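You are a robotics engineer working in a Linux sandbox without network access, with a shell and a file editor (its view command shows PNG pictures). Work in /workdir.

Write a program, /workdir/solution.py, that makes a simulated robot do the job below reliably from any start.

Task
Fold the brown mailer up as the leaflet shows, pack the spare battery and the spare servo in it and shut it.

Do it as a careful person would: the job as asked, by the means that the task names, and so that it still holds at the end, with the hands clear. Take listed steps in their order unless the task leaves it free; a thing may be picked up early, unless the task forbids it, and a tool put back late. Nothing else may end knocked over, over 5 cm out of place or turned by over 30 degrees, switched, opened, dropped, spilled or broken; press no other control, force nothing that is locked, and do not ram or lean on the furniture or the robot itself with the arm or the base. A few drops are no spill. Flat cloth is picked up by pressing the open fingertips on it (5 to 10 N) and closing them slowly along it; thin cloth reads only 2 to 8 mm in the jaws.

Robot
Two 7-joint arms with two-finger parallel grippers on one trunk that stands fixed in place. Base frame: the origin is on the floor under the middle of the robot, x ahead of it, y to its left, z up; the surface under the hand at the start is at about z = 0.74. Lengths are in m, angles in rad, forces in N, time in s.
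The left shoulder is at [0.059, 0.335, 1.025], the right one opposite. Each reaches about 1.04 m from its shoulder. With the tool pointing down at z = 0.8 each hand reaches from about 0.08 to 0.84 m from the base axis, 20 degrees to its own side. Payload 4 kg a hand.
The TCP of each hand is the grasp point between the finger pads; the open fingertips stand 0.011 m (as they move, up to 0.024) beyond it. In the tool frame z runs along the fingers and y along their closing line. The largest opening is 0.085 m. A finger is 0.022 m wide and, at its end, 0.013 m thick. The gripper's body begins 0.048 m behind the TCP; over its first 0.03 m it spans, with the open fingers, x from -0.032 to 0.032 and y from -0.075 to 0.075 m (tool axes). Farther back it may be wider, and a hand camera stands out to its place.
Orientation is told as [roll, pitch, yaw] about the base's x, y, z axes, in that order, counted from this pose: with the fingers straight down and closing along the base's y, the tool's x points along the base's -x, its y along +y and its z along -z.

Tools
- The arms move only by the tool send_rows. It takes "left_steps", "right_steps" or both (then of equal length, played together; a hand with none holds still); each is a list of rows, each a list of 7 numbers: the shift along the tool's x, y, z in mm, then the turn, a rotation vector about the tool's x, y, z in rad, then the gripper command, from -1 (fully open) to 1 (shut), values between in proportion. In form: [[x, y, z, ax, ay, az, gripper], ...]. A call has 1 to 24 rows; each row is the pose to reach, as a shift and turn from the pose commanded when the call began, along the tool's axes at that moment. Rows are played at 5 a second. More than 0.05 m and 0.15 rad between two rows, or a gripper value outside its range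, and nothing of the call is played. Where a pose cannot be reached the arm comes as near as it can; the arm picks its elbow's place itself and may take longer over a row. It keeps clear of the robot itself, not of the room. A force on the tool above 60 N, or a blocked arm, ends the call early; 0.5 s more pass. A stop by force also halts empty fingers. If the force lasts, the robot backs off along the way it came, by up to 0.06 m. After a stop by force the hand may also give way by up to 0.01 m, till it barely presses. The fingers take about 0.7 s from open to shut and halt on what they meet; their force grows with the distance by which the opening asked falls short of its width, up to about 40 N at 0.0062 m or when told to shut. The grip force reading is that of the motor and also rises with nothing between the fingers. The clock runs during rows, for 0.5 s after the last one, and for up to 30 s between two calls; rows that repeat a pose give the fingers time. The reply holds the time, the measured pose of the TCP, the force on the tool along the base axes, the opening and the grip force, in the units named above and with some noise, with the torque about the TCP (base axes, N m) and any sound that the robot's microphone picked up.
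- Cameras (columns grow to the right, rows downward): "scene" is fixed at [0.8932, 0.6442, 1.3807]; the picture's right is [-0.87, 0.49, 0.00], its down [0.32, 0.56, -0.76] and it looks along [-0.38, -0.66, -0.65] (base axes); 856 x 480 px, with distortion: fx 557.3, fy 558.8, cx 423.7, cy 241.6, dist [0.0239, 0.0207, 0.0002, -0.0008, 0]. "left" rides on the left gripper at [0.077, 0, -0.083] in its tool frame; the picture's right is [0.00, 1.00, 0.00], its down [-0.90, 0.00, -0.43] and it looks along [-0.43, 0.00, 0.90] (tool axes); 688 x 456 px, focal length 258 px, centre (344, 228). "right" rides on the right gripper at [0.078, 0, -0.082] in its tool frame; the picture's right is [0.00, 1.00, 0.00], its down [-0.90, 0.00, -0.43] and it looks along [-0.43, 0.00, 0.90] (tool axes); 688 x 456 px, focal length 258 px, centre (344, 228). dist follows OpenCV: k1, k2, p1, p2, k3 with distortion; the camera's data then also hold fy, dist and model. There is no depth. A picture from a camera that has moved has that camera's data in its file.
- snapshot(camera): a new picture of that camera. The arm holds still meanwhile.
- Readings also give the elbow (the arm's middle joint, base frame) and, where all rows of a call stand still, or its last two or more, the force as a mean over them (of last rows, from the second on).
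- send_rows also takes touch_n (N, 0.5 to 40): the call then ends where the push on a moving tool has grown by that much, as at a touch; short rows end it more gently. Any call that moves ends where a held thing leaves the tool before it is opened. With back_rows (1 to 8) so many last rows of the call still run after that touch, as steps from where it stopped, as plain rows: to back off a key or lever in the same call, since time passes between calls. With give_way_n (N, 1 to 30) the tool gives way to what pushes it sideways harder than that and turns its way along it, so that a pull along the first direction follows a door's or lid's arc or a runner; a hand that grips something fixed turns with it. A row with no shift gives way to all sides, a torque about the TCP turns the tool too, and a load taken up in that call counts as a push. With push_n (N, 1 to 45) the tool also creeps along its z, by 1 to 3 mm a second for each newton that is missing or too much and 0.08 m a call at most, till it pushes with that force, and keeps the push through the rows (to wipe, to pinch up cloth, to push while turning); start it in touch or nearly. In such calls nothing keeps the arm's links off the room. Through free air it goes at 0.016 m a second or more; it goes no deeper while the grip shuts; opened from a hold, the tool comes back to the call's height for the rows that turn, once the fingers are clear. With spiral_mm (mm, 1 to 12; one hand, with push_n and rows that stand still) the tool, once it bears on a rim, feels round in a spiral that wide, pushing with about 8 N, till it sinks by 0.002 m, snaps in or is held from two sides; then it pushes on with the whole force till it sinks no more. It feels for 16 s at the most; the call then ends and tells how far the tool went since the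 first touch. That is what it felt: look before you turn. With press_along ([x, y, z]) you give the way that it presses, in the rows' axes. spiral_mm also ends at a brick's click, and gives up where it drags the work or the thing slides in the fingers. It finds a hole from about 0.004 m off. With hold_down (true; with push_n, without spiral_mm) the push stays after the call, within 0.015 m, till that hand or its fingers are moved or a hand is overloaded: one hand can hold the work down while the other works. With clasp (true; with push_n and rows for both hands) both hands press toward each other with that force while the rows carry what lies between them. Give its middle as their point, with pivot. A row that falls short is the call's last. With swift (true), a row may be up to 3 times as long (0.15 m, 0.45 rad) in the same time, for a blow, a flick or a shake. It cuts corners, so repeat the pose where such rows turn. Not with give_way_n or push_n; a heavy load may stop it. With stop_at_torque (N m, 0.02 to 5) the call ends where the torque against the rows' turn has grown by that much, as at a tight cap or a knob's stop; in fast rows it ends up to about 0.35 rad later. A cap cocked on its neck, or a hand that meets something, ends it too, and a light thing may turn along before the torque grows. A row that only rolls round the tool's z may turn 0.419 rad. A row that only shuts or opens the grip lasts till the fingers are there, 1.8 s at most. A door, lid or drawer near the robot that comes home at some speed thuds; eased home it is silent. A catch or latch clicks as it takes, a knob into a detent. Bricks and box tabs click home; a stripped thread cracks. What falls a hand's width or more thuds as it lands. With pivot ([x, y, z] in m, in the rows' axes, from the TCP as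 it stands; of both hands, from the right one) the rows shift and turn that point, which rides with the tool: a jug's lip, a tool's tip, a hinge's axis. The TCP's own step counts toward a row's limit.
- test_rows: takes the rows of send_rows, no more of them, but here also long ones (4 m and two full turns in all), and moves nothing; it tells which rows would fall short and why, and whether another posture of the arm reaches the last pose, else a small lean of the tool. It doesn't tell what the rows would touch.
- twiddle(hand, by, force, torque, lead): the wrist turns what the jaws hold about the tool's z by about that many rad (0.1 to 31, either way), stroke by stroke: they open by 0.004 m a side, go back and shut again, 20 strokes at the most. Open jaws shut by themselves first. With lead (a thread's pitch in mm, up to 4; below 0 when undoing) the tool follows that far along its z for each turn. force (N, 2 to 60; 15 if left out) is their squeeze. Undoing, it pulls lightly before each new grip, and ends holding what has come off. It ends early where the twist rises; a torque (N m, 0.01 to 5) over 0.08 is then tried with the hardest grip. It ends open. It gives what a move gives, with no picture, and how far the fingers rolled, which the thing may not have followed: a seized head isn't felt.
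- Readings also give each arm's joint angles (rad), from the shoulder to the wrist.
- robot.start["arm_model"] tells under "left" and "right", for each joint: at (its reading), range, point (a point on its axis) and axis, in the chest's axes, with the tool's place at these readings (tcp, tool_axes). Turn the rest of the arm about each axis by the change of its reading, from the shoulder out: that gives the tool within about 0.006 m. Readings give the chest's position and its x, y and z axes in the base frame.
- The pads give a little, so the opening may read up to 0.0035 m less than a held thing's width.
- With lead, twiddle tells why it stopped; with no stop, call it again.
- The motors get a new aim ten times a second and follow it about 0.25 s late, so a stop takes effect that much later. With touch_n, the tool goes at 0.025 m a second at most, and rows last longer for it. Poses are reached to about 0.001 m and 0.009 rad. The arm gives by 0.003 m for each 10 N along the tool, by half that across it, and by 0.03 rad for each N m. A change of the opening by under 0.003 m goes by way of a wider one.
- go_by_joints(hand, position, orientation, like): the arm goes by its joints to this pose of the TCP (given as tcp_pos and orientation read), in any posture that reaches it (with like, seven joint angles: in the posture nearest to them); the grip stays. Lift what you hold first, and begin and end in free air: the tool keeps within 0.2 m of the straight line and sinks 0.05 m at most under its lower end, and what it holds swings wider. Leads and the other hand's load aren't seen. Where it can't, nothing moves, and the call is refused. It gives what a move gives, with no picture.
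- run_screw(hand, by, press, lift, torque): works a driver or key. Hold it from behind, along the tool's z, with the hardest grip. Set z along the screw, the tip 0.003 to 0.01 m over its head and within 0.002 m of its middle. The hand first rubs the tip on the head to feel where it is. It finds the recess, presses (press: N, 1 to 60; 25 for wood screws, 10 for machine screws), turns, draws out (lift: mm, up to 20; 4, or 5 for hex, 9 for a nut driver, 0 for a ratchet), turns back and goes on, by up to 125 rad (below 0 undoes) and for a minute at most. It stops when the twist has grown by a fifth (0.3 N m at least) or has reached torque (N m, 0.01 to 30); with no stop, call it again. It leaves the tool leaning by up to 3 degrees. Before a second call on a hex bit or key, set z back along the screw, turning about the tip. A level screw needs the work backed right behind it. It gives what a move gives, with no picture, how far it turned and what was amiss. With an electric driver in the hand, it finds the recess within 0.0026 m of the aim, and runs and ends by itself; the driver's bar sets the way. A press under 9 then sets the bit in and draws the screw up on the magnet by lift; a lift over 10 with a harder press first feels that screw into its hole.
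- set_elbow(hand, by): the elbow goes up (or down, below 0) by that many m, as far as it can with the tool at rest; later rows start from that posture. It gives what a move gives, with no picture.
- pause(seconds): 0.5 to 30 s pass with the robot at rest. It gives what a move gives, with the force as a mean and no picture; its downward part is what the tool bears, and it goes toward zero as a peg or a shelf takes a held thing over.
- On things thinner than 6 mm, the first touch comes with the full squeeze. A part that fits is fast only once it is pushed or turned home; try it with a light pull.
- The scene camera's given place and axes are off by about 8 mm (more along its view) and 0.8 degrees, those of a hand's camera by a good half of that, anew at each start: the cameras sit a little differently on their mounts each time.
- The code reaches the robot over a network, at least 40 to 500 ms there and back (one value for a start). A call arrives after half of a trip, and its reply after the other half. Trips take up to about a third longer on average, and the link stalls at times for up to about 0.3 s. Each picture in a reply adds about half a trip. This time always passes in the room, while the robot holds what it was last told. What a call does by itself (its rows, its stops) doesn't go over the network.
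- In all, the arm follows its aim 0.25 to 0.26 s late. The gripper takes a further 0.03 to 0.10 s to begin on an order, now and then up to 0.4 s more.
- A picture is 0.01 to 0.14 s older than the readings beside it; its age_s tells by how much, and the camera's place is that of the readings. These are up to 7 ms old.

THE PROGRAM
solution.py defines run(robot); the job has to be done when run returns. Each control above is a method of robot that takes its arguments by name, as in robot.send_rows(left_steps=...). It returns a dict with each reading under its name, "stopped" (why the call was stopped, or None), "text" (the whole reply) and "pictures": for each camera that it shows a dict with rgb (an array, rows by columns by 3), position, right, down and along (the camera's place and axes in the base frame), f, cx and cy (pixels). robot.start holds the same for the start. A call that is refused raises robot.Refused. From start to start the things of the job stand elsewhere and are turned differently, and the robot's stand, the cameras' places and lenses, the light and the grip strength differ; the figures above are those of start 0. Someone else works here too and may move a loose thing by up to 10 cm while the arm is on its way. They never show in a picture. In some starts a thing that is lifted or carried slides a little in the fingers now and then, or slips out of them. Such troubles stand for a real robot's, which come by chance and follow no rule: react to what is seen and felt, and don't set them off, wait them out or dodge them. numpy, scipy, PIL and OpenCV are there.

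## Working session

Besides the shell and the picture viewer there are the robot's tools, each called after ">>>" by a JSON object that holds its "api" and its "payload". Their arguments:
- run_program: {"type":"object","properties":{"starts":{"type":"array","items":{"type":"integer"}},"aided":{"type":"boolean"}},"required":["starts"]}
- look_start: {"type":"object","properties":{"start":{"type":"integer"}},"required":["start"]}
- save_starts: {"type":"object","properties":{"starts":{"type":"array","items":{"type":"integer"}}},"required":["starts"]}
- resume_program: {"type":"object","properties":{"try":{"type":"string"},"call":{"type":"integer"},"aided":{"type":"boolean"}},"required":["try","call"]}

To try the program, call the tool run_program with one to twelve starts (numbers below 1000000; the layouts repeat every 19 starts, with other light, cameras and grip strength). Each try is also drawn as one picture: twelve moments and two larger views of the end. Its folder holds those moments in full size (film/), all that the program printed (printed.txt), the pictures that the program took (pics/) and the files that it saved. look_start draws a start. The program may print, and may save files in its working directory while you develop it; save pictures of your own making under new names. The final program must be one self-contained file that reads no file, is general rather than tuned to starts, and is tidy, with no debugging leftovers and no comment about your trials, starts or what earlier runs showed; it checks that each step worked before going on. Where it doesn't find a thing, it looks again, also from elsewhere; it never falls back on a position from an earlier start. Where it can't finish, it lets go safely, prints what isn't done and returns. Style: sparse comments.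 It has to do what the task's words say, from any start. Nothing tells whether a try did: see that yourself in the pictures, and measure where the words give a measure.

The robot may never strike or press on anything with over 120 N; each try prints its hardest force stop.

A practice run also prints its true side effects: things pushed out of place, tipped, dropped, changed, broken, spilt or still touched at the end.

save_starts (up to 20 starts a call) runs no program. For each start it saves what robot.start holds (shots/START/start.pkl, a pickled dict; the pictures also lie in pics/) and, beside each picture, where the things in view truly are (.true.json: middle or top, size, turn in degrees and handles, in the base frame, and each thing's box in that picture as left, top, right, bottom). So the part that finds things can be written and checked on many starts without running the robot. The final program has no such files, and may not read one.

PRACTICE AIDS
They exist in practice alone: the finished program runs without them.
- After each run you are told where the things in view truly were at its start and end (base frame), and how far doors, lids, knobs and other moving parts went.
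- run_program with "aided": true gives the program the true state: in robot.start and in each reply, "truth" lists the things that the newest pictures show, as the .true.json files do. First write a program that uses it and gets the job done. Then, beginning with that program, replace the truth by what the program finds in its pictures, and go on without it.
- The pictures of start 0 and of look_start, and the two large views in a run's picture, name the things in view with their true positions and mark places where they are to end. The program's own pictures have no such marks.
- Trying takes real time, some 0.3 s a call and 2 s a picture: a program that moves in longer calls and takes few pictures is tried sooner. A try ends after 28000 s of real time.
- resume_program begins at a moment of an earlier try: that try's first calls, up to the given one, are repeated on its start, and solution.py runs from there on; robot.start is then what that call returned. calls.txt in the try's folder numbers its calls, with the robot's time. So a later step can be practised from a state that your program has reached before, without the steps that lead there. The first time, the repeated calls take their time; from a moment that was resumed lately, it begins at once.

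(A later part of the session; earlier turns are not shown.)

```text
truly, at the start (base frame, m): brown mailer middle [0.46, 0.119, 0.741], turned 46.0 degrees; spare battery middle [0.513, -0.066, 0.748], turned -126.0 degrees; brown mailer inside top [0.457, 0.122, 0.743], turned 46.0 degrees; spare servo middle [0.374, -0.11, 0.749], turned -179.0 degrees; brown mailer right inner wall middle [0.574, 0.236, 0.741], turned to -0.0 degrees (shut 90.0, open 0.0); brown mailer right wall top middle [0.554, 0.216, 0.741], turned to -0.0 degrees (shut 90.0, open 0.0); brown mailer right back ear middle [0.475, 0.237, 0.741], turned to 0.0 degrees (shut 90.0, open 0.0); brown mailer right outer wall middle [0.533, 0.194, 0.741], turned to -0.0 degrees (shut 90.0, open 0.0); brown mailer right lid wing middle [0.416, 0.281, 0.741], turned to 0.0 degrees (shut 90.0, open 0.0); brown mailer right front ear middle [0.577, 0.137, 0.741], turned to -0.0 degrees (shut 90.0, open 0.0); brown mailer back wall middle [0.407, 0.17, 0.741], turned to -0.0 degrees (shut 90.0, open 0.0); brown mailer lid middle [0.356, 0.22, 0.741], turned to -0.0 degrees (shut 90.0, open 0.0); brown mailer tuck flap middle [0.308, 0.267, 0.741], turned to -0.0 degrees (shut 90.0, open 0.0); brown mailer front wall middle [0.512, 0.068, 0.741], turned to 0.0 degrees (shut 90.0, open 0.0); brown mailer left front ear middle [0.445, 0.001, 0.741], turned to -0.0 degrees (shut 90.0, open 0.0); plug-in relay middle [0.448, 0.567, 0.755], turned -97.0 degrees
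truly, at the end (base frame, m): brown mailer middle [0.399, 0.016, 0.742], turned -89.0 degrees; spare battery middle [0.612, -0.135, 0.748], turned -81.0 degrees; brown mailer inside top [0.403, 0.016, 0.743], turned -89.0 degrees; spare servo middle [0.548, -0.206, 0.749], turned -178.0 degrees; brown mailer tuck flap middle [0.481, 0.017, 0.903], turned to 5.6 degrees (shut 90.0, open 0.0); brown mailer right lid wing middle [0.469, -0.069, 0.837], turned to 0.5 degrees (shut 90.0, open 0.0); brown mailer left lid wing middle [0.468, 0.103, 0.837], turned to 0.1 degrees (shut 90.0, open 0.0); brown mailer lid middle [0.469, 0.017, 0.837], turned to 1.3 degrees (shut 90.0, open 0.0)
truly, parts that move: brown mailer right inner wall turns from 90 (shut) to 0 (open) degrees: -0 at the start, -0 to 0.7 on the way, 0.2 at the end; brown mailer right wall top turns from 90 (shut) to 0 (open) degrees: -0 at the start, -0.7 to -0 on the way, -0.2 at the end; brown mailer right back ear turns from 90 (shut) to 0 (open) degrees: 0 at the start, -0.3 to 0.7 on the way, -0.3 at the end; brown mailer right outer wall turns from 90 (shut) to 0 (open) degrees: -0 at the start, -0.3 to 0.3 on the way, 0 at the end; brown mailer right lid wing turns from 90 (shut) to 0 (open) degrees: 0 at the start, 0 to 0.5 on the way, 0.5 at the end; brown mailer right front ear turns from 90 (shut) to 0 (open) degrees: -0 at the start, -22.4 to 0.1 on the way, -9.3 at the end; brown mailer back wall turns from 90 (shut) to 0 (open) degrees: -0 at the start, -0.1 to 133.1 on the way, 76 at the end; brown mailer lid turns from 90 (shut) to 0 (open) degrees: -0 at the start, -0 to 6.1 on the way, 1.3 at the end
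moving the mailer back: max() iterable argument is empty
moving the mailer back: max() iterable argument is empty
moving the mailer back: max() iterable argument is empty
moving the mailer back: max() iterable argument is empty
moving the mailer back: max() iterable argument is empty
moving the mailer back: max() iterable argument is empty

start 123: the program ran to its end; ended at 319 s after 149 calls; force stops 0; side effects: none; picture: runs/072_start123/film.png
truly, at the start (base frame, m): brown mailer middle [0.612, 0.101, 0.741], turned 156.0 degrees; spare battery middle [0.411, -0.047, 0.748], turned 98.0 degrees; brown mailer inside top [0.61, 0.097, 0.743], turned 156.0 degrees; spare servo middle [0.389, -0.161, 0.749], turned 123.0 degrees; brown mailer tuck flap middle [0.525, -0.093, 0.741], turned to -0.0 degrees (shut 90.0, open 0.0); brown mailer lid middle [0.553, -0.031, 0.741], turned to -0.0 degrees (shut 90.0, open 0.0); brown mailer left lid wing middle [0.631, -0.067, 0.741], turned to 0.0 degrees (shut 90.0, open 0.0); brown mailer right lid wing middle [0.474, 0.004, 0.741], turned to 0.0 degrees (shut 90.0, open 0.0); brown mailer right inner wall middle [0.463, 0.168, 0.741], turned to -0.0 degrees (shut 90.0, open 0.0); brown mailer right front ear middle [0.555, 0.205, 0.741], turned to -0.0 degrees (shut 90.0, open 0.0); brown mailer right wall top middle [0.489, 0.156, 0.741], turned to -0.0 degrees (shut 90.0, open 0.0); red plug middle [0.446, -0.38, 0.746], turned -45.0 degrees; brown mailer right outer wall middle [0.516, 0.144, 0.741], turned to -0.0 degrees (shut 90.0, open 0.0); brown mailer back wall middle [0.582, 0.034, 0.741], turned to -0.0 degrees (shut 90.0, open 0.0); brown mailer left back ear middle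 [0.669, -0.004, 0.741], turned to 0.0 degrees (shut 90.0, open 0.0); yellow plug middle [0.489, -0.42, 0.746], turned -45.0 degrees
truly, at the end (base frame, m): brown mailer middle [0.405, -0.055, 0.742], turned -91.0 degrees; spare battery middle [0.608, 0.277, 0.748], turned 99.0 degrees; brown mailer inside top [0.409, -0.055, 0.743], turned -91.0 degrees; spare servo middle [0.526, -0.296, 0.749], turned -148.0 degrees; brown mailer tuck flap middle [0.488, -0.056, 0.903], turned to 5.9 degrees (shut 90.0, open 0.0); brown mailer left lid wing middle [0.476, 0.03, 0.837], turned to 0.5 degrees (shut 90.0, open 0.0); brown mailer right lid wing middle [0.474, -0.142, 0.837], turned to 0.1 degrees (shut 90.0, open 0.0); brown mailer lid middle [0.475, -0.056, 0.837], turned to 1.2 degrees (shut 90.0, open 0.0)
truly, parts that move: brown mailer tuck flap turns from 90 (shut) to 0 (open) degrees: -0 at the start, -34.1 to 100.7 on the way, 5.9 at the end; brown mailer lid turns from 90 (shut) to 0 (open) degrees: -0 at the start, -0 to 5.6 on the way, 1.2 at the end; brown mailer left lid wing turns from 90 (shut) to 0 (open) degrees: 0 at the start, 0 to 0.5 on the way, 0.5 at the end; brown mailer right lid wing turns from 90 (shut) to 0 (open) degrees: 0 at the start, 0 to 0.1 on the way, 0.1 at the end; brown mailer right inner wall turns from 90 (shut) to 0 (open) degrees: -0 at the start, -0 to -0 on the way, -0 at the end; brown mailer right front ear turns from 90 (shut) to 0 (open) degrees: -0 at the start, -22.1 to -0 on the way, -8.9 at the end; brown mailer right wall top turns from 90 (shut) to 0 (open) degrees: -0 at the start, -0 to -0 on the way, -0 at the end; brown mailer right outer wall turns from 90 (shut) to 0 (open) degrees: -0 at the start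, -0 to 0.1 on the way, 0.1 at the end
moving the mailer back: max() iterable argument is empty
moving the mailer back: max() iterable argument is empty
moving the mailer back: max() iterable argument is empty
moving the mailer back: max() iterable argument is empty
moving the mailer back: max() iterable argument is empty
moving the mailer back: max() iterable argument is empty

start 88: the program ran to its end; ended at 321 s after 136 calls; force stops 0; side effects: none; picture: runs/072_start88/film.png
truly, at the start (base frame, m): brown mailer middle [0.492, 0.153, 0.741], turned -64.0 degrees; spare battery middle [0.541, -0.124, 0.748], turned -129.0 degrees; brown mailer inside top [0.496, 0.155, 0.743], turned -64.0 degrees; spare servo middle [0.386, -0.077, 0.749], turned -43.0 degrees; brown mailer left back ear middle [0.514, 0.27, 0.741], turned to 0.0 degrees (shut 90.0, open 0.0); brown mailer left lid wing middle [0.583, 0.295, 0.741], turned to 0.0 degrees (shut 90.0, open 0.0); brown mailer left inner wall middle [0.419, 0.3, 0.741], turned to -0.0 degrees (shut 90.0, open 0.0); brown mailer left wall top middle [0.432, 0.274, 0.741], turned to -0.0 degrees (shut 90.0, open 0.0); brown mailer left outer wall middle [0.445, 0.247, 0.741], turned to -0.0 degrees (shut 90.0, open 0.0); brown mailer lid middle [0.621, 0.218, 0.741], turned to -0.0 degrees (shut 90.0, open 0.0); brown mailer back wall middle [0.558, 0.186, 0.741], turned to -0.0 degrees (shut 90.0, open 0.0); brown mailer tuck flap middle [0.682, 0.248, 0.741], turned to -0.0 degrees (shut 90.0, open 0.0); brown mailer right inner wall middle [0.565, 0.007, 0.741], turned to -0.0 degrees (shut 90.0, open 0.0); brown mailer left front ear middle [0.386, 0.206, 0.741], turned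 to -0.0 degrees (shut 90.0, open 0.0); red plug middle [0.684, -0.353, 0.746], turned 0.0 degrees; plug-in relay middle [0.448, 0.567, 0.755], turned -97.0 degrees
truly, at the end (base frame, m): brown mailer middle [0.4, 0.016, 0.742], turned -89.0 degrees; spare battery middle [0.595, -0.144, 0.748], turned -129.0 degrees; brown mailer inside top [0.404, 0.016, 0.743], turned -89.0 degrees; spare servo middle [0.544, -0.21, 0.749], turned -42.0 degrees; brown mailer tuck flap middle [0.481, 0.017, 0.903], turned to 5.8 degrees (shut 90.0, open 0.0); brown mailer right lid wing middle [0.47, -0.069, 0.837], turned to 0.5 degrees (shut 90.0, open 0.0); brown mailer left lid wing middle [0.468, 0.102, 0.837], turned to 0.1 degrees (shut 90.0, open 0.0); brown mailer lid middle [0.469, 0.017, 0.837], turned to 1.3 degrees (shut 90.0, open 0.0)
truly, parts that move: brown mailer left back ear turns from 90 (shut) to 0 (open) degrees: 0 at the start, 0 to 1 on the way, 0.4 at the end; brown mailer left lid wing turns from 90 (shut) to 0 (open) degrees: 0 at the start, 0 to 0.1 on the way, 0.1 at the end; brown mailer left inner wall turns from 90 (shut) to 0 (open) degrees: -0 at the start, -0 to -0 on the way, -0 at the end; brown mailer left wall top turns from 90 (shut) to 0 (open) degrees: -0 at the start, -0 to -0 on the way, -0 at the end; brown mailer left outer wall turns from 90 (shut) to 0 (open) degrees: -0 at the start, -0 to 0.2 on the way, 0.2 at the end; brown mailer lid turns from 90 (shut) to 0 (open) degrees: -0 at the start, -0 to 5.6 on the way, 1.3 at the end; brown mailer back wall turns from 90 (shut) to 0 (open) degrees: -0 at the start, -0.1 to 133.6 on the way, 76.2 at the end; brown mailer tuck flap turns from 90 (shut) to 0 (open) degrees: -0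 at the start, -33.3 to 101.1 on the way, 5.8 at the end
moving the mailer back: max() iterable argument is empty
moving the mailer back: max() iterable argument is empty
moving the mailer back: max() iterable argument is empty
moving the mailer back: max() iterable argument is empty
moving the mailer back: max() iterable argument is empty
moving the mailer back: max() iterable argument is empty

start 89: the program ran to its end; ended at 261 s after 134 calls; force stops 0; side effects: none; picture: runs/072_start89/film.png
truly, at the start (base frame, m): brown mailer middle [0.354, 0.158, 0.741], turned -79.0 degrees; spare battery middle [0.413, -0.128, 0.748], turned 61.0 degrees; brown mailer inside top [0.358, 0.159, 0.743], turned -79.0 degrees; spare servo middle [0.312, -0.147, 0.749], turned -131.0 degrees; red plug middle [0.584, -0.353, 0.746], turned 0.0 degrees; mailer leaflet middle [0.708, 0.226, 0.873], turned -77.0 degrees; brown mailer lid middle [0.496, 0.185, 0.741], turned to -0.0 degrees (shut 90.0, open 0.0); brown mailer left lid wing middle [0.481, 0.269, 0.741], turned to 0.0 degrees (shut 90.0, open 0.0); brown mailer tuck flap middle [0.563, 0.197, 0.741], turned to -0.0 degrees (shut 90.0, open 0.0); brown mailer back wall middle [0.426, 0.172, 0.741], turned to -0.0 degrees (shut 90.0, open 0.0); brown mailer right inner wall middle [0.384, -0.003, 0.741], turned to -0.0 degrees (shut 90.0, open 0.0); yellow plug middle [0.643, -0.351, 0.746], turned 0.0 degrees; brown mailer left back ear middle [0.407, 0.264, 0.741], turned to 0.0 degrees (shut 90.0, open 0.0); brown mailer right lid wing middle [0.512, 0.1, 0.741], turned to 0.0 degrees (shut 90.0, open 0.0); brown mailer right wall top middle [0.379, 0.026, 0.741], turned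 to -0.0 degrees (shut 90.0, open 0.0); brown mailer right back ear middle [0.442, 0.078, 0.741], turned to 0.0 degrees (shut 90.0, open 0.0)
truly, at the end (base frame, m): brown mailer middle [0.328, 0.017, 0.742], turned -89.0 degrees; spare battery middle [0.592, -0.161, 0.748], turned 60.0 degrees; brown mailer inside top [0.332, 0.018, 0.743], turned -89.0 degrees; spare servo middle [0.539, -0.232, 0.749], turned -130.0 degrees; brown mailer tuck flap middle [0.409, 0.019, 0.903], turned to 5.9 degrees (shut 90.0, open 0.0); brown mailer right lid wing middle [0.398, -0.067, 0.837], turned to 0.5 degrees (shut 90.0, open 0.0); brown mailer left lid wing middle [0.395, 0.105, 0.837], turned to 0.1 degrees (shut 90.0, open 0.0)
truly, parts that move: brown mailer lid turns from 90 (shut) to 0 (open) degrees: -0 at the start, -0 to 5.5 on the way, 1.3 at the end; brown mailer left lid wing turns from 90 (shut) to 0 (open) degrees: 0 at the start, 0 to 0.1 on the way, 0.1 at the end; brown mailer tuck flap turns from 90 (shut) to 0 (open) degrees: -0 at the start, -33.6 to 102 on the way, 5.9 at the end; brown mailer back wall turns from 90 (shut) to 0 (open) degrees: -0 at the start, -0 to 133.8 on the way, 76.1 at the end; brown mailer right inner wall turns from 90 (shut) to 0 (open) degrees: -0 at the start, -0 to 1.4 on the way, 0.5 at the end; brown mailer left back ear turns from 90 (shut) to 0 (open) degrees: 0 at the start, -0.2 to 0.1 on the way, -0.2 at the end; brown mailer right lid wing turns from 90 (shut) to 0 (open) degrees: 0 at the start, 0 to 0.5 on the way, 0.5 at the end; brown mailer right wall top turns from 90 (shut) to 0 (open) degrees: -0 at the start, -0.5 to 0.8 on the way, 0 at the end
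moving the mailer back: max() iterable argument is empty
moving the mailer back: max() iterable argument is empty
moving the mailer back: max() iterable argument is empty
moving the mailer back: max() iterable argument is empty
moving the mailer back: max() iterable argument is empty
moving the mailer back: max() iterable argument is empty

start 90: the program ran to its end; ended at 241 s after 120 calls; force stops 0; side effects: none; picture: runs/072_start90/film.png
truly, at the start (base frame, m): brown mailer middle [0.351, 0.024, 0.741], turned -106.0 degrees; spare battery middle [0.369, -0.174, 0.748], turned -65.0 degrees; brown mailer inside top [0.355, 0.023, 0.743], turned -106.0 degrees; spare servo middle [0.526, -0.267, 0.749], turned 147.0 degrees; brown mailer left lid wing middle [0.514, 0.066, 0.741], turned to 0.0 degrees (shut 90.0, open 0.0); mailer leaflet middle [0.737, 0.073, 0.873], turned -89.0 degrees; brown mailer left back ear middle [0.446, 0.095, 0.741], turned to 0.0 degrees (shut 90.0, open 0.0); brown mailer lid middle [0.49, -0.016, 0.741], turned to -0.0 degrees (shut 90.0, open 0.0); brown mailer tuck flap middle [0.555, -0.035, 0.741], turned to -0.0 degrees (shut 90.0, open 0.0); brown mailer back wall middle [0.422, 0.004, 0.741], turned to -0.0 degrees (shut 90.0, open 0.0); brown mailer left outer wall middle [0.381, 0.125, 0.741], turned to -0.0 degrees (shut 90.0, open 0.0); brown mailer left wall top middle [0.389, 0.154, 0.741], turned to -0.0 degrees (shut 90.0, open 0.0); brown mailer left inner wall middle [0.397, 0.181, 0.741], turned to -0.0 degrees (shut 90.0, open 0.0); brown mailer right lid wing middle [0.466, -0.099, 0.741], turned to 0.0 degrees (shut 90.0, open 0.0); brown mailer right back ear middle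 [0.394, -0.087, 0.741], turned to 0.0 degrees (shut 90.0, open 0.0); red plug middle [0.634, -0.403, 0.746], turned 0.0 degrees
truly, at the end (base frame, m): brown mailer middle [0.352, 0.017, 0.742], turned -88.0 degrees; spare battery middle [0.367, -0.264, 0.748], turned -66.0 degrees; brown mailer inside top [0.356, 0.017, 0.743], turned -88.0 degrees; spare servo middle [0.526, -0.267, 0.749], turned 147.0 degrees; brown mailer tuck flap middle [0.433, 0.019, 0.903], turned to 5.9 degrees (shut 90.0, open 0.0); brown mailer right lid wing middle [0.423, -0.067, 0.837], turned to 0.6 degrees (shut 90.0, open 0.0); brown mailer left lid wing middle [0.419, 0.105, 0.837], turned to 0.1 degrees (shut 90.0, open 0.0); brown mailer lid middle [0.421, 0.019, 0.837], turned to 1.3 degrees (shut 90.0, open 0.0)
truly, parts that move: brown mailer left lid wing turns from 90 (shut) to 0 (open) degrees: 0 at the start, 0 to 0.1 on the way, 0.1 at the end; brown mailer left back ear turns from 90 (shut) to 0 (open) degrees: 0 at the start, -0.2 to 0.1 on the way, -0.2 at the end; brown mailer lid turns from 90 (shut) to 0 (open) degrees: -0 at the start, -0 to 5.5 on the way, 1.3 at the end; brown mailer tuck flap turns from 90 (shut) to 0 (open) degrees: -0 at the start, -33.5 to 101.1 on the way, 5.9 at the end; brown mailer back wall turns from 90 (shut) to 0 (open) degrees: -0 at the start, -0 to 133.7 on the way, 76.2 at the end; brown mailer left outer wall turns from 90 (shut) to 0 (open) degrees: -0 at the start, -0 to 0.5 on the way, 0.5 at the end; brown mailer left wall top turns from 90 (shut) to 0 (open) degrees: -0 at the start, -0 to 0.3 on the way, 0.3 at the end; brown mailer left inner wall turns from 90 (shut) to 0 (open) degrees: -0 at the start, -0 to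 0.1 on the way, 0.1 at the end
moving the mailer back: max() iterable argument is empty
moving the mailer back: max() iterable argument is empty
moving the mailer back: max() iterable argument is empty
moving the mailer back: max() iterable argument is empty
moving the mailer back: max() iterable argument is empty
moving the mailer back: max() iterable argument is empty

start 91: the program ran to its end; ended at 262 s after 134 calls; force stops 0; side effects: none; picture: runs/072_start91/film.png
truly, at the start (base frame, m): brown mailer middle [0.383, 0.183, 0.741], turned -82.0 degrees; spare battery middle [0.327, -0.045, 0.748], turned 50.0 degrees; brown mailer inside top [0.387, 0.184, 0.743], turned -82.0 degrees; spare servo middle [0.488, -0.01, 0.749], turned -177.0 degrees; brown mailer left back ear middle [0.441, 0.287, 0.741], turned to 0.0 degrees (shut 90.0, open 0.0); brown mailer left lid wing middle [0.515, 0.288, 0.741], turned to 0.0 degrees (shut 90.0, open 0.0); brown mailer left outer wall middle [0.369, 0.287, 0.741], turned to -0.0 degrees (shut 90.0, open 0.0); brown mailer left wall top middle [0.365, 0.317, 0.741], turned to -0.0 degrees (shut 90.0, open 0.0); brown mailer right inner wall middle [0.405, 0.021, 0.741], turned to -0.0 degrees (shut 90.0, open 0.0); brown mailer back wall middle [0.455, 0.193, 0.741], turned to -0.0 degrees (shut 90.0, open 0.0); brown mailer left inner wall middle [0.361, 0.345, 0.741], turned to -0.0 degrees (shut 90.0, open 0.0); brown mailer lid middle [0.526, 0.202, 0.741], turned to -0.0 degrees (shut 90.0, open 0.0); red plug middle [0.634, -0.303, 0.746], turned 0.0 degrees; brown mailer right wall top middle [0.401, 0.049, 0.741], turned to -0.0 degrees (shut 90.0, open 0.0); brown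 mailer left front ear middle [0.299, 0.267, 0.741], turned to -0.0 degrees (shut 90.0, open 0.0); brown mailer right back ear middle [0.467, 0.099, 0.741], turned to 0.0 degrees (shut 90.0, open 0.0)
truly, at the end (base frame, m): brown mailer middle [0.356, 0.008, 0.742], turned -89.0 degrees; spare battery middle [0.56, -0.188, 0.748], turned 51.0 degrees; brown mailer inside top [0.36, 0.008, 0.743], turned -89.0 degrees; spare servo middle [0.614, -0.104, 0.749], turned -132.0 degrees; brown mailer tuck flap middle [0.438, 0.01, 0.903], turned to 5.8 degrees (shut 90.0, open 0.0); brown mailer right lid wing middle [0.427, -0.076, 0.837], turned to 0.5 degrees (shut 90.0, open 0.0); brown mailer left lid wing middle [0.423, 0.096, 0.837], turned to 0.1 degrees (shut 90.0, open 0.0)
truly, parts that move: brown mailer left back ear turns from 90 (shut) to 0 (open) degrees: 0 at the start, -0.1 to 0.1 on the way, -0.1 at the end; brown mailer left lid wing turns from 90 (shut) to 0 (open) degrees: 0 at the start, 0 to 0.1 on the way, 0.1 at the end; brown mailer left outer wall turns from 90 (shut) to 0 (open) degrees: -0 at the start, -0 to 0.4 on the way, 0.4 at the end; brown mailer left wall top turns from 90 (shut) to 0 (open) degrees: -0 at the start, -0 to 0.1 on the way, 0.1 at the end; brown mailer right inner wall turns from 90 (shut) to 0 (open) degrees: -0 at the start, -0 to 1.1 on the way, 0.4 at the end; brown mailer back wall turns from 90 (shut) to 0 (open) degrees: -0 at the start, -0 to 133 on the way, 75.8 at the end; brown mailer left inner wall turns from 90 (shut) to 0 (open) degrees: -0 at the start, -0 to -0 on the way, 0 at the end; brown mailer lid turns from 90 (shut) to 0 (open) degrees: -0 at the start, -0 to 5.5 on the way, 1.4 at the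 end
moving the mailer back: max() iterable argument is empty
moving the mailer back: max() iterable argument is empty
moving the mailer back: max() iterable argument is empty
moving the mailer back: max() iterable argument is empty
moving the mailer back: max() iterable argument is empty
moving the mailer back: max() iterable argument is empty

start 92: the program ran to its end; ended at 294 s after 134 calls; force stops 0; side effects: none; picture: runs/072_start92/film.png
truly, at the start (base frame, m): brown mailer middle [0.46, 0.121, 0.741], turned -97.0 degrees; spare battery middle [0.61, -0.096, 0.748], turned -108.0 degrees; brown mailer inside top [0.464, 0.121, 0.743], turned -97.0 degrees; spare servo middle [0.468, -0.167, 0.749], turned -28.0 degrees; brown mailer left back ear middle [0.543, 0.206, 0.741], turned to 0.0 degrees (shut 90.0, open 0.0); brown mailer left outer wall middle [0.473, 0.226, 0.741], turned to -0.0 degrees (shut 90.0, open 0.0); brown mailer left wall top middle [0.477, 0.255, 0.741], turned to -0.0 degrees (shut 90.0, open 0.0); brown mailer left inner wall middle [0.481, 0.284, 0.741], turned to -0.0 degrees (shut 90.0, open 0.0); brown mailer back wall middle [0.532, 0.112, 0.741], turned to -0.0 degrees (shut 90.0, open 0.0); brown mailer left front ear middle [0.401, 0.225, 0.741], turned to -0.0 degrees (shut 90.0, open 0.0); brown mailer left lid wing middle [0.614, 0.188, 0.741], turned to 0.0 degrees (shut 90.0, open 0.0); brown mailer front wall middle [0.388, 0.131, 0.741], turned to 0.0 degrees (shut 90.0, open 0.0); brown mailer lid middle [0.603, 0.103, 0.741], turned to -0.0 degrees (shut 90.0, open 0.0); brown mailer right back ear middle [0.518, 0.018, 0.741], turned to 0.0 degrees (shut 90.0, open 0.0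); brown mailer right outer wall middle [0.446, 0.017, 0.741], turned to -0.0 degrees (shut 90.0, open 0.0); brown mailer right inner wall middle [0.438, -0.041, 0.741], turned to -0.0 degrees (shut 90.0, open 0.0)
truly, at the end (base frame, m): brown mailer middle [0.396, 0.015, 0.742], turned -89.0 degrees; spare battery middle [0.608, -0.137, 0.748], turned -108.0 degrees; brown mailer inside top [0.4, 0.015, 0.743], turned -89.0 degrees; spare servo middle [0.548, -0.202, 0.749], turned -27.0 degrees; brown mailer tuck flap middle [0.477, 0.017, 0.903], turned to 5.8 degrees (shut 90.0, open 0.0); brown mailer right lid wing middle [0.467, -0.069, 0.837], turned to 0.5 degrees (shut 90.0, open 0.0); brown mailer left lid wing middle [0.462, 0.102, 0.837], turned to 0.1 degrees (shut 90.0, open 0.0); brown mailer lid middle [0.465, 0.017, 0.837], turned to 1.2 degrees (shut 90.0, open 0.0)
truly, parts that move: brown mailer left back ear turns from 90 (shut) to 0 (open) degrees: 0 at the start, 0 to 0.3 on the way, -0 at the end; brown mailer left outer wall turns from 90 (shut) to 0 (open) degrees: -0 at the start, -0 to 0.5 on the way, 0.5 at the end; brown mailer left wall top turns from 90 (shut) to 0 (open) degrees: -0 at the start, -0 to -0 on the way, 0 at the end; brown mailer left inner wall turns from 90 (shut) to 0 (open) degrees: -0 at the start, -0 to -0 on the way, 0 at the end; brown mailer back wall turns from 90 (shut) to 0 (open) degrees: -0 at the start, -0 to 134 on the way, 76.2 at the end; brown mailer left front ear turns from 90 (shut) to 0 (open) degrees: -0 at the start, -22.5 to -0 on the way, -9.6 at the end; brown mailer left lid wing turns from 90 (shut) to 0 (open) degrees: 0 at the start, 0 to 0.1 on the way, 0.1 at the end; brown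 mailer front wall turns from 90 (shut) to 0 (open) degrees: 0 at the start, 0 to 144.3 on the way, 85.2 at the end
moving the mailer back: max() iterable argument is empty
moving the mailer back: max() iterable argument is empty
moving the mailer back: max() iterable argument is empty
moving the mailer back: max() iterable argument is empty
moving the mailer back: max() iterable argument is empty
moving the mailer back: max() iterable argument is empty

start 93: the program ran to its end; ended at 280 s after 136 calls; force stops 0; side effects: none; picture: runs/072_start93/film.png
truly, at the start (base frame, m): brown mailer middle [0.458, 0.196, 0.741], turned -124.0 degrees; spare battery middle [0.358, -0.143, 0.748], turned -23.0 degrees; brown mailer inside top [0.461, 0.194, 0.743], turned -124.0 degrees; spare servo middle [0.318, -0.059, 0.749], turned -160.0 degrees; brown mailer left front ear middle [0.451, 0.315, 0.741], turned to -0.0 degrees (shut 90.0, open 0.0); brown mailer left outer wall middle [0.516, 0.284, 0.741], turned to -0.0 degrees (shut 90.0, open 0.0); brown mailer left wall top middle [0.532, 0.308, 0.741], turned to -0.0 degrees (shut 90.0, open 0.0); brown mailer front wall middle [0.397, 0.237, 0.741], turned to 0.0 degrees (shut 90.0, open 0.0); brown mailer right lid wing middle [0.53, 0.045, 0.741], turned to 0.0 degrees (shut 90.0, open 0.0); brown mailer left inner wall middle [0.548, 0.333, 0.741], turned to -0.0 degrees (shut 90.0, open 0.0); brown mailer left back ear middle [0.57, 0.235, 0.741], turned to 0.0 degrees (shut 90.0, open 0.0); red plug middle [0.634, -0.303, 0.746], turned 0.0 degrees; brown mailer right back ear middle [0.464, 0.078, 0.741], turned to 0.0 degrees (shut 90.0, open 0.0); brown mailer back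 wall middle [0.518, 0.156, 0.741], turned to -0.0 degrees (shut 90.0, open 0.0); brown mailer right front ear middle [0.346, 0.157, 0.741], turned to -0.0 degrees (shut 90.0, open 0.0); brown mailer tuck flap middle [0.634, 0.079, 0.741], turned to -0.0 degrees (shut 90.0, open 0.0)
truly, at the end (base frame, m): brown mailer middle [0.353, 0.018, 0.742], turned -89.0 degrees; spare battery middle [0.559, -0.185, 0.748], turned -69.0 degrees; brown mailer inside top [0.357, 0.018, 0.743], turned -89.0 degrees; spare servo middle [0.61, -0.108, 0.749], turned -159.0 degrees; brown mailer tuck flap middle [0.435, 0.019, 0.903], turned to 5.7 degrees (shut 90.0, open 0.0); brown mailer right lid wing middle [0.424, -0.067, 0.837], turned to 0.5 degrees (shut 90.0, open 0.0); brown mailer left lid wing middle [0.421, 0.105, 0.837], turned to 0.1 degrees (shut 90.0, open 0.0); brown mailer lid middle [0.422, 0.019, 0.837], turned to 1.3 degrees (shut 90.0, open 0.0)
truly, parts that move: brown mailer left front ear turns from 90 (shut) to 0 (open) degrees: -0 at the start, -21.2 to -0 on the way, -8.5 at the end; brown mailer left outer wall turns from 90 (shut) to 0 (open) degrees: -0 at the start, -0 to 0.5 on the way, 0.5 at the end; brown mailer left wall top turns from 90 (shut) to 0 (open) degrees: -0 at the start, -0 to 0.1 on the way, 0.1 at the end; brown mailer front wall turns from 90 (shut) to 0 (open) degrees: 0 at the start, 0 to 143.8 on the way, 84.8 at the end; brown mailer right lid wing turns from 90 (shut) to 0 (open) degrees: 0 at the start, 0 to 0.5 on the way, 0.5 at the end; brown mailer left inner wall turns from 90 (shut) to 0 (open) degrees: -0 at the start, -0 to -0 on the way, 0 at the end; brown mailer left back ear turns from 90 (shut) to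 0 (open) degrees: 0 at the start, 0 to 1 on the way, 0.5 at the end; brown mailer right back ear turns from 90 (shut) to 0 (open) degrees: 0 at the start, 0 to 0.3 on the way, 0.3 at the end
moving the mailer back: max() iterable argument is empty
moving the mailer back: max() iterable argument is empty
moving the mailer back: max() iterable argument is empty
moving the mailer back: max() iterable argument is empty
moving the mailer back: max() iterable argument is empty
moving the mailer back: max() iterable argument is empty

start 94: the program ran to its end; ended at 261 s after 122 calls; force stops 0; side effects: none; picture: runs/072_start94/film.png
truly, at the start (base frame, m): brown mailer middle [0.322, -0.01, 0.741], turned -124.0 degrees; spare battery middle [0.336, -0.24, 0.748], turned -69.0 degrees; brown mailer inside top [0.325, -0.012, 0.743], turned -124.0 degrees; spare servo middle [0.341, -0.321, 0.749], turned -61.0 degrees; red plug middle [0.584, -0.453, 0.746], turned 0.0 degrees; yellow plug middle [0.643, -0.451, 0.746], turned 0.0 degrees; blue plug middle [0.703, -0.451, 0.746], turned 0.0 degrees; brown mailer left outer wall middle [0.38, 0.077, 0.741], turned to -0.0 degrees (shut 90.0, open 0.0); brown mailer left back ear middle [0.434, 0.029, 0.741], turned to 0.0 degrees (shut 90.0, open 0.0); brown mailer back wall middle [0.383, -0.051, 0.741], turned to -0.0 degrees (shut 90.0, open 0.0); brown mailer left wall top middle [0.397, 0.102, 0.741], turned to -0.0 degrees (shut 90.0, open 0.0); brown mailer left front ear middle [0.315, 0.108, 0.741], turned to -0.0 degrees (shut 90.0, open 0.0); brown mailer left inner wall middle [0.413, 0.126, 0.741], turned to -0.0 degrees (shut 90.0, open 0.0); brown mailer front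 wall middle [0.262, 0.03, 0.741], turned to 0.0 degrees (shut 90.0, open 0.0); brown mailer right lid wing middle [0.394, -0.162, 0.741], turned to 0.0 degrees (shut 90.0, open 0.0); brown mailer left lid wing middle [0.49, -0.019, 0.741], turned to 0.0 degrees (shut 90.0, open 0.0)
truly, at the end (base frame, m): brown mailer middle [0.329, 0.016, 0.742], turned -89.0 degrees; spare battery middle [0.412, -0.263, 0.748], turned -69.0 degrees; brown mailer inside top [0.333, 0.017, 0.743], turned -89.0 degrees; spare servo middle [0.341, -0.321, 0.749], turned -61.0 degrees; brown mailer tuck flap middle [0.411, 0.019, 0.903], turned to 5.9 degrees (shut 90.0, open 0.0); brown mailer right lid wing middle [0.401, -0.067, 0.837], turned to 0.5 degrees (shut 90.0, open 0.0); brown mailer left lid wing middle [0.396, 0.104, 0.837], turned to 0.1 degrees (shut 90.0, open 0.0)
truly, parts that move: brown mailer left outer wall turns from 90 (shut) to 0 (open) degrees: -0 at the start, -0 to 0.5 on the way, 0.5 at the end; brown mailer left back ear turns from 90 (shut) to 0 (open) degrees: 0 at the start, -0.7 to 1.1 on the way, -0.7 at the end; brown mailer back wall turns from 90 (shut) to 0 (open) degrees: -0 at the start, -0 to 133.4 on the way, 75.9 at the end; brown mailer left wall top turns from 90 (shut) to 0 (open) degrees: -0 at the start, -0 to -0 on the way, 0 at the end; brown mailer left front ear turns from 90 (shut) to 0 (open) degrees: -0 at the start, -23.1 to -0 on the way, -9.7 at the end; brown mailer left inner wall turns from 90 (shut) to 0 (open) degrees: -0 at the start, -0 to -0 on the way, -0 at the end; brown mailer front wall turns from 90 (shut) to 0 (open) degrees: 0 at the start, 0 to 144.5 on the way, 85.3 at the end; brown mailer right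 lid wing turns from 90 (shut) to 0 (open) degrees: 0 at the start, 0 to 0.5 on the way, 0.5 at the end
moving the mailer back: max() iterable argument is empty
moving the mailer back: max() iterable argument is empty
moving the mailer back: max() iterable argument is empty
moving the mailer back: max() iterable argument is empty
moving the mailer back: max() iterable argument is empty
moving the mailer back: max() iterable argument is empty
```

```bash
cd /workdir; ls; cat r.sh b.sh; wc -l src/*.py dev/*.py; cat dev/harness.py
```

```text
__pycache__
b.sh
dev
mk.sh
pics
r.sh
runs
shots
solution.py
src
src_before_tidy
start0
tmp
#!/bin/bash
# r.sh [-r RUN STAGE] ["python statements"]: build the dev program
cd /workdir; : > dev/opt.py
if [ "$1" = -r ]; then read n st < runs/$2/state$3.txt; echo "STATE = '$st'" >> dev/opt.py; echo "resume $2 call $n"; shift 3; fi
echo "$1" >> dev/opt.py; ./b.sh probe harness opt
#!/bin/bash
cd /workdir; F=""; for n in "$@"; do F="$F dev/$n.py"; done
python3 -c "
import sys
open('solution.py','w').write('\n\n\n'.join(open(f).read().strip('\n') for f in sys.argv[1:])+'\n')" src/*.py $F
python3 -m py_compile solution.py; python3 -m pyflakes solution.py 2>/dev/null; true
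   169 src/a_geometry.py
   200 src/b_arms.py
   116 src/c_blank.py
   242 src/d_sight.py
   128 src/e_table.py
   109 src/f_poses.py
   181 src/g_bench.py
   499 src/h_job.py
    15 dev/e1.py
    16 dev/e10.py
    44 dev/e11.py
     9 dev/e12.py
    43 dev/e13.py
    20 dev/e14.py
    12 dev/e15.py
     3 dev/e16.py
     6 dev/e17.py
     3 dev/e18.py
    15 dev/e19.py
    20 dev/e2.py
     6 dev/e20.py
    13 dev/e21.py
     5 dev/e22.py
    10 dev/e23.py
    26 dev/e3.py
    17 dev/e30.py
     8 dev/e31.py
     9 dev/e4.py
    18 dev/e5.py
    35 dev/e6.py
    16 dev/e7.py
    23 dev/e8.py
    32 dev/e9.py
   104 dev/harness.py
   146 dev/lib0.py
    81 dev/lib1.py
    49 dev/lib2.py
    75 dev/lib3.py
    93 dev/lib4.py
    37 dev/model.py
    22 dev/off.py
     1 dev/opt.py
    22 dev/probe.py
    19 dev/s1.py
    54 dev/sim.py
    20 dev/x1.py
     9 dev/x2.py
    14 dev/x3.py
  2814 total
import sys, traceback, zlib, base64, copy
TN = {'front': 'front wall', 'back': 'back wall', 'lid': 'lid', 'tuck': 'tuck flap'}
for _s in SIDES:
    for _a, _b in (('front ear', 'front ear'), ('back ear', 'back ear'), ('outer', 'outer wall'), ('top', 'wall top'), ('inner', 'inner wall'), ('wing', 'lid wing')): TN[_a, _s] = NAME[_s] + ' ' + _b
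def short(n): return n[:2].upper() if isinstance(n, str) else NAME[n[1]][0] + ''.join(w[0] for w in n[0].split()).upper()
PIV = {'back wall': (0, 46.5), 'front wall': (0, -46.5), 'left outer wall': (-78.3, 0), 'right outer wall': (78.3, 0), 'brown mailer': (0, 0)}
def true_state(T):
    ang = {k: T[n]['now'] for k, n in TN.items() if n in T}
    if 'brown mailer' not in T: return None, ang
    yaw = T['brown mailer']['yaw']; R = rot(Z, yaw)[:2, :2]
    o = np.mean([V(*T[n].get('pivot', T[n]['centre'])[:2]) * 1000 - R @ p for n, p in PIV.items() if n in T], 0)
    return Frame(*o, yaw, 740), ang
OVERRIDE = True; STOP_AT = None; STATE = None
def fresh(spy, n): return {t['name'].replace('brown mailer ', ''): t for s in spy.shots[-n:] for t in s['truth'] or []}
def where():
    f = sys._getframe(2); out = []
    while f and len(out) < 2:
        if f.f_code.co_name not in ('look', 'confirm', 'arrive', 'move', 'reach', 'attempt', 'run', 'play', 'locate', 'call', 'raise_elbow', 'unwind', 'bear'): out.append('%s:%d' % (f.f_code.co_name, f.f_lineno))
        f = f.f_back
    return out[0] if out else ''
class DevJob(Job):
    looks = []
    def locate(self, views, unsure):
        spy = self.arms.robot; T = fresh(spy, len(views)); F, A = true_state(T); bad = None; t0 = time.process_time()
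        self.looks.append(dict(shots=list(range(len(spy.shots) - len(views), len(spy.shots))), frame=(*self.frame.origin[:2], self.frame.yaw, self.z), angles=dict(self.angles), unsure=unsure, mount=copy.deepcopy(self.mount), where=where(), tag=spy.tag))
        pickle.dump(self.looks, open('looks.pkl', 'wb'))
        try: Job.locate(self, views, unsure)
        except Failed as e: bad = e
        msg = '  look%d n=%d %s %s' % (len(self.looks) - 1, spy.n, where(), bad or '')
        if F: msg += ' (%.0f %.0f %.0f) err %.1f %.1f %.1f' % (*F.origin[:2], F.yaw, *F.from_base(self.frame.origin)[:2], wrap(self.frame.yaw - F.yaw)) + (' TILT %s' % T['brown mailer']['tilt'] if T['brown mailer']['tilt'] > 1 else '')
        else: msg += ' est (%.0f %.0f %.0f)' % (*self.frame.origin[:2], self.frame.yaw); A = A or {k: self.angles[k] for k in unsure if k in self.angles}
        msg += ' | ' + ' '.join('%s%s=%.0f' % ('?' * (k in unsure), short(k), a) + ('[%.0f]' % self.angles.get(k, 0) if abs(a - self.angles.get(k, 0)) > (3 if k in unsure else 8) else '') for k, a in A.items() if abs(a) > 1.5 or k in unsure or abs(self.angles.get(k, 0)) > 8)
        if OVERRIDE and F:
            if bad or F.apart(self.frame) > 4.5: self.frame = F; msg += ' FRAME!'
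            for k, a in A.items():
                if abs(a - self.angles.get(k, 0)) > (6 if k in unsure or k == 'back' else 12): self.angles[k] = a; msg += ' %s!' % short(k)
        elif bad: log(msg); raise bad
        log(msg)
    def find_items(self, views):
        try: Job.find_items(self, views)
        except Failed as e:
            log('  ITEMS', e)
            if not OVERRIDE: raise
        T = fresh(self.arms.robot, len(views)); msg = '  items'
        for k in sorted(ITEMS.keys() - self.packed.keys()):
            t = T.get('spare ' + k)
            if t:
                c = V(*t['centre']) * 1000; e = norm((self.items.get(k, c + 999) - c)[:2]); msg += ' %s %s m%s yaw %.0f tilt %s err %.0f' % (k, c, self.frame.from_base(c)[:2], wrap(t['yaw'] - self.frame.yaw), t['tilt'], e)
                if e > 20 and OVERRIDE: self.items[k] = V(*c[:2], self.z + 12); msg += ' ITEM!'
            else: msg += ' %s %s' % (k, self.items.get(k))
        log(msg)
    def pick(self, s, item, pose):
        t = fresh(self.arms.robot, 1).get('spare ' + item); e = t and (self.items[item] - V(*t['centre']) * 1000, t['yaw'], t['tilt'])
        log('  pick', item, NAME[s], e); Job.pick(self, s, item, pose); log('  picked gap %.1f' % self.arms.gap(s))
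    def peer_in(self, item):
        n = len(self.looks); r = Job.peer_in(self, item); t = fresh(self.arms.robot, 2).get('spare ' + item)
        if len(self.looks) > n: log('  peer', item, r, self.packed, self.frame.from_base(self.items[item]), t and (self.frame.from_base(V(*t['centre']) * 1000), wrap(t['yaw'] - self.frame.yaw), t['tilt']))
        return r
    def attempt(self, name, stage, *args):
        spy = self.arms.robot; spy.tag = name + str(list(args)); k = [x[1:] for x in self.stages()].index((stage, *args))
        log('== %d %s call %d t=%.0f' % (k, spy.tag, spy.moved, spy.last['clock']))
        st = {a: b for a, b in self.__dict__.items() if a != 'arms'}; st['frame'] = self.frame and (*self.frame.origin[:2], self.frame.yaw, self.z)
        st['places'] = [(*f.origin[:2], f.yaw, self.z) for f in getattr(self, 'places', [])]
        st['table'] = self.table and (self.table.inside.astype('i2'), self.table.clear.astype('i2')); st['aim'] = self.arms.aim
        open('state%d.txt' % k, 'w').write('%d %s' % (spy.moved, base64.b64encode(zlib.compress(pickle.dumps((k, st)))).decode()))
        if k == STOP_AT: return False
        ok = Job.attempt(self, name, stage, *args)
        if k == 0 and ok: log('  z %.1f' % self.z, 'places', [f.origin[:2] for f in self.places], 'mount', self.mount)
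        return ok
_play = Arms.play
def play(self, paths, step=25, **o):
    h0 = len(self.heard); r = _play(self, paths, step, **o); heard = self.heard[h0:]; f = {s: self.force(s) for s in SIDES}
    if r and 'as was asked' not in r or heard or max(norm(f[s]) for s in paths) > 4 and 'push_n' not in o:
        log('     n=%d %s' % (self.robot.n, where()), ' '.join('%s%s g%.0f' % (NAME[s][0], f[s].round(), self.gap(s)) for s in SIDES if norm(f[s]) > 2.5), (r or '')[:60], heard)
    return r
Arms.play = play
RES = []; _refine = Arms.refine
def refine(self, s):
    e = self.pose(s)[0] - self.aim[s][0]
    if self.aim_error[s][1][0, 0] < 1.5:
        RES.append(e)
        if norm(e) > 4: log('     aim off', NAME[s], where(), e, self.force(s))
    _refine(self, s)
Arms.refine = refine
_call = Arms.call
def call(self, tool, **k):
    if tool in ('go_by_joints', 'set_elbow'): log('     %s %s %s' % (tool, k['hand'], where()), np.degrees(self.read(SIDES[k['hand'] == 'left'], 'joint angles')).round(), end=' ')
    r = _call(self, tool, **k)
    if tool in ('go_by_joints', 'set_elbow'): log(np.degrees(self.read(SIDES[k['hand'] == 'left'], 'joint angles')).round(), r['stopped'] or '')
    return r
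Arms.call = call
def print(*a): log('!!', *a); builtins.print(*a)
def run(robot):
    job = DevJob(Spy(robot)); stages = job.stages()
    if STATE:
        k, st = pickle.loads(zlib.decompress(base64.b64decode(STATE))); stages = stages[k:]; job.arms.aim = st.pop('aim'); job.arms.aim_error = {s: (job.arms.aim[s][0], Arms.SCATTER) for s in SIDES}
        tb = Table.__new__(Table); tb.grid = table_grid(st['z']); tb.inside, tb.clear = (x.astype('f4') for x in st['table'])
        job.__dict__.update(st, frame=Frame(*st['frame']), places=[Frame(*p) for p in st['places']], table=tb)
    try:
        while stages and job.attempt(*stages[0]): stages.pop(0)
    except Exception: log(traceback.format_exc()); raise
    job.let_go(); job.arms.robot.snapshot(camera='scene'); T = job.arms.robot.T
    log('  aim rms', np.sqrt(np.mean(np.square(RES), 0)).round(2).tolist(), len(RES))
    log('END', 'not done: ' + stages[0][0] if stages else 'DONE', 't=%.0f' % job.arms.robot.last['clock'], ' '.join('%s=%.0f' % (short(k), a) for k, a in true_state(T)[1].items()))
```

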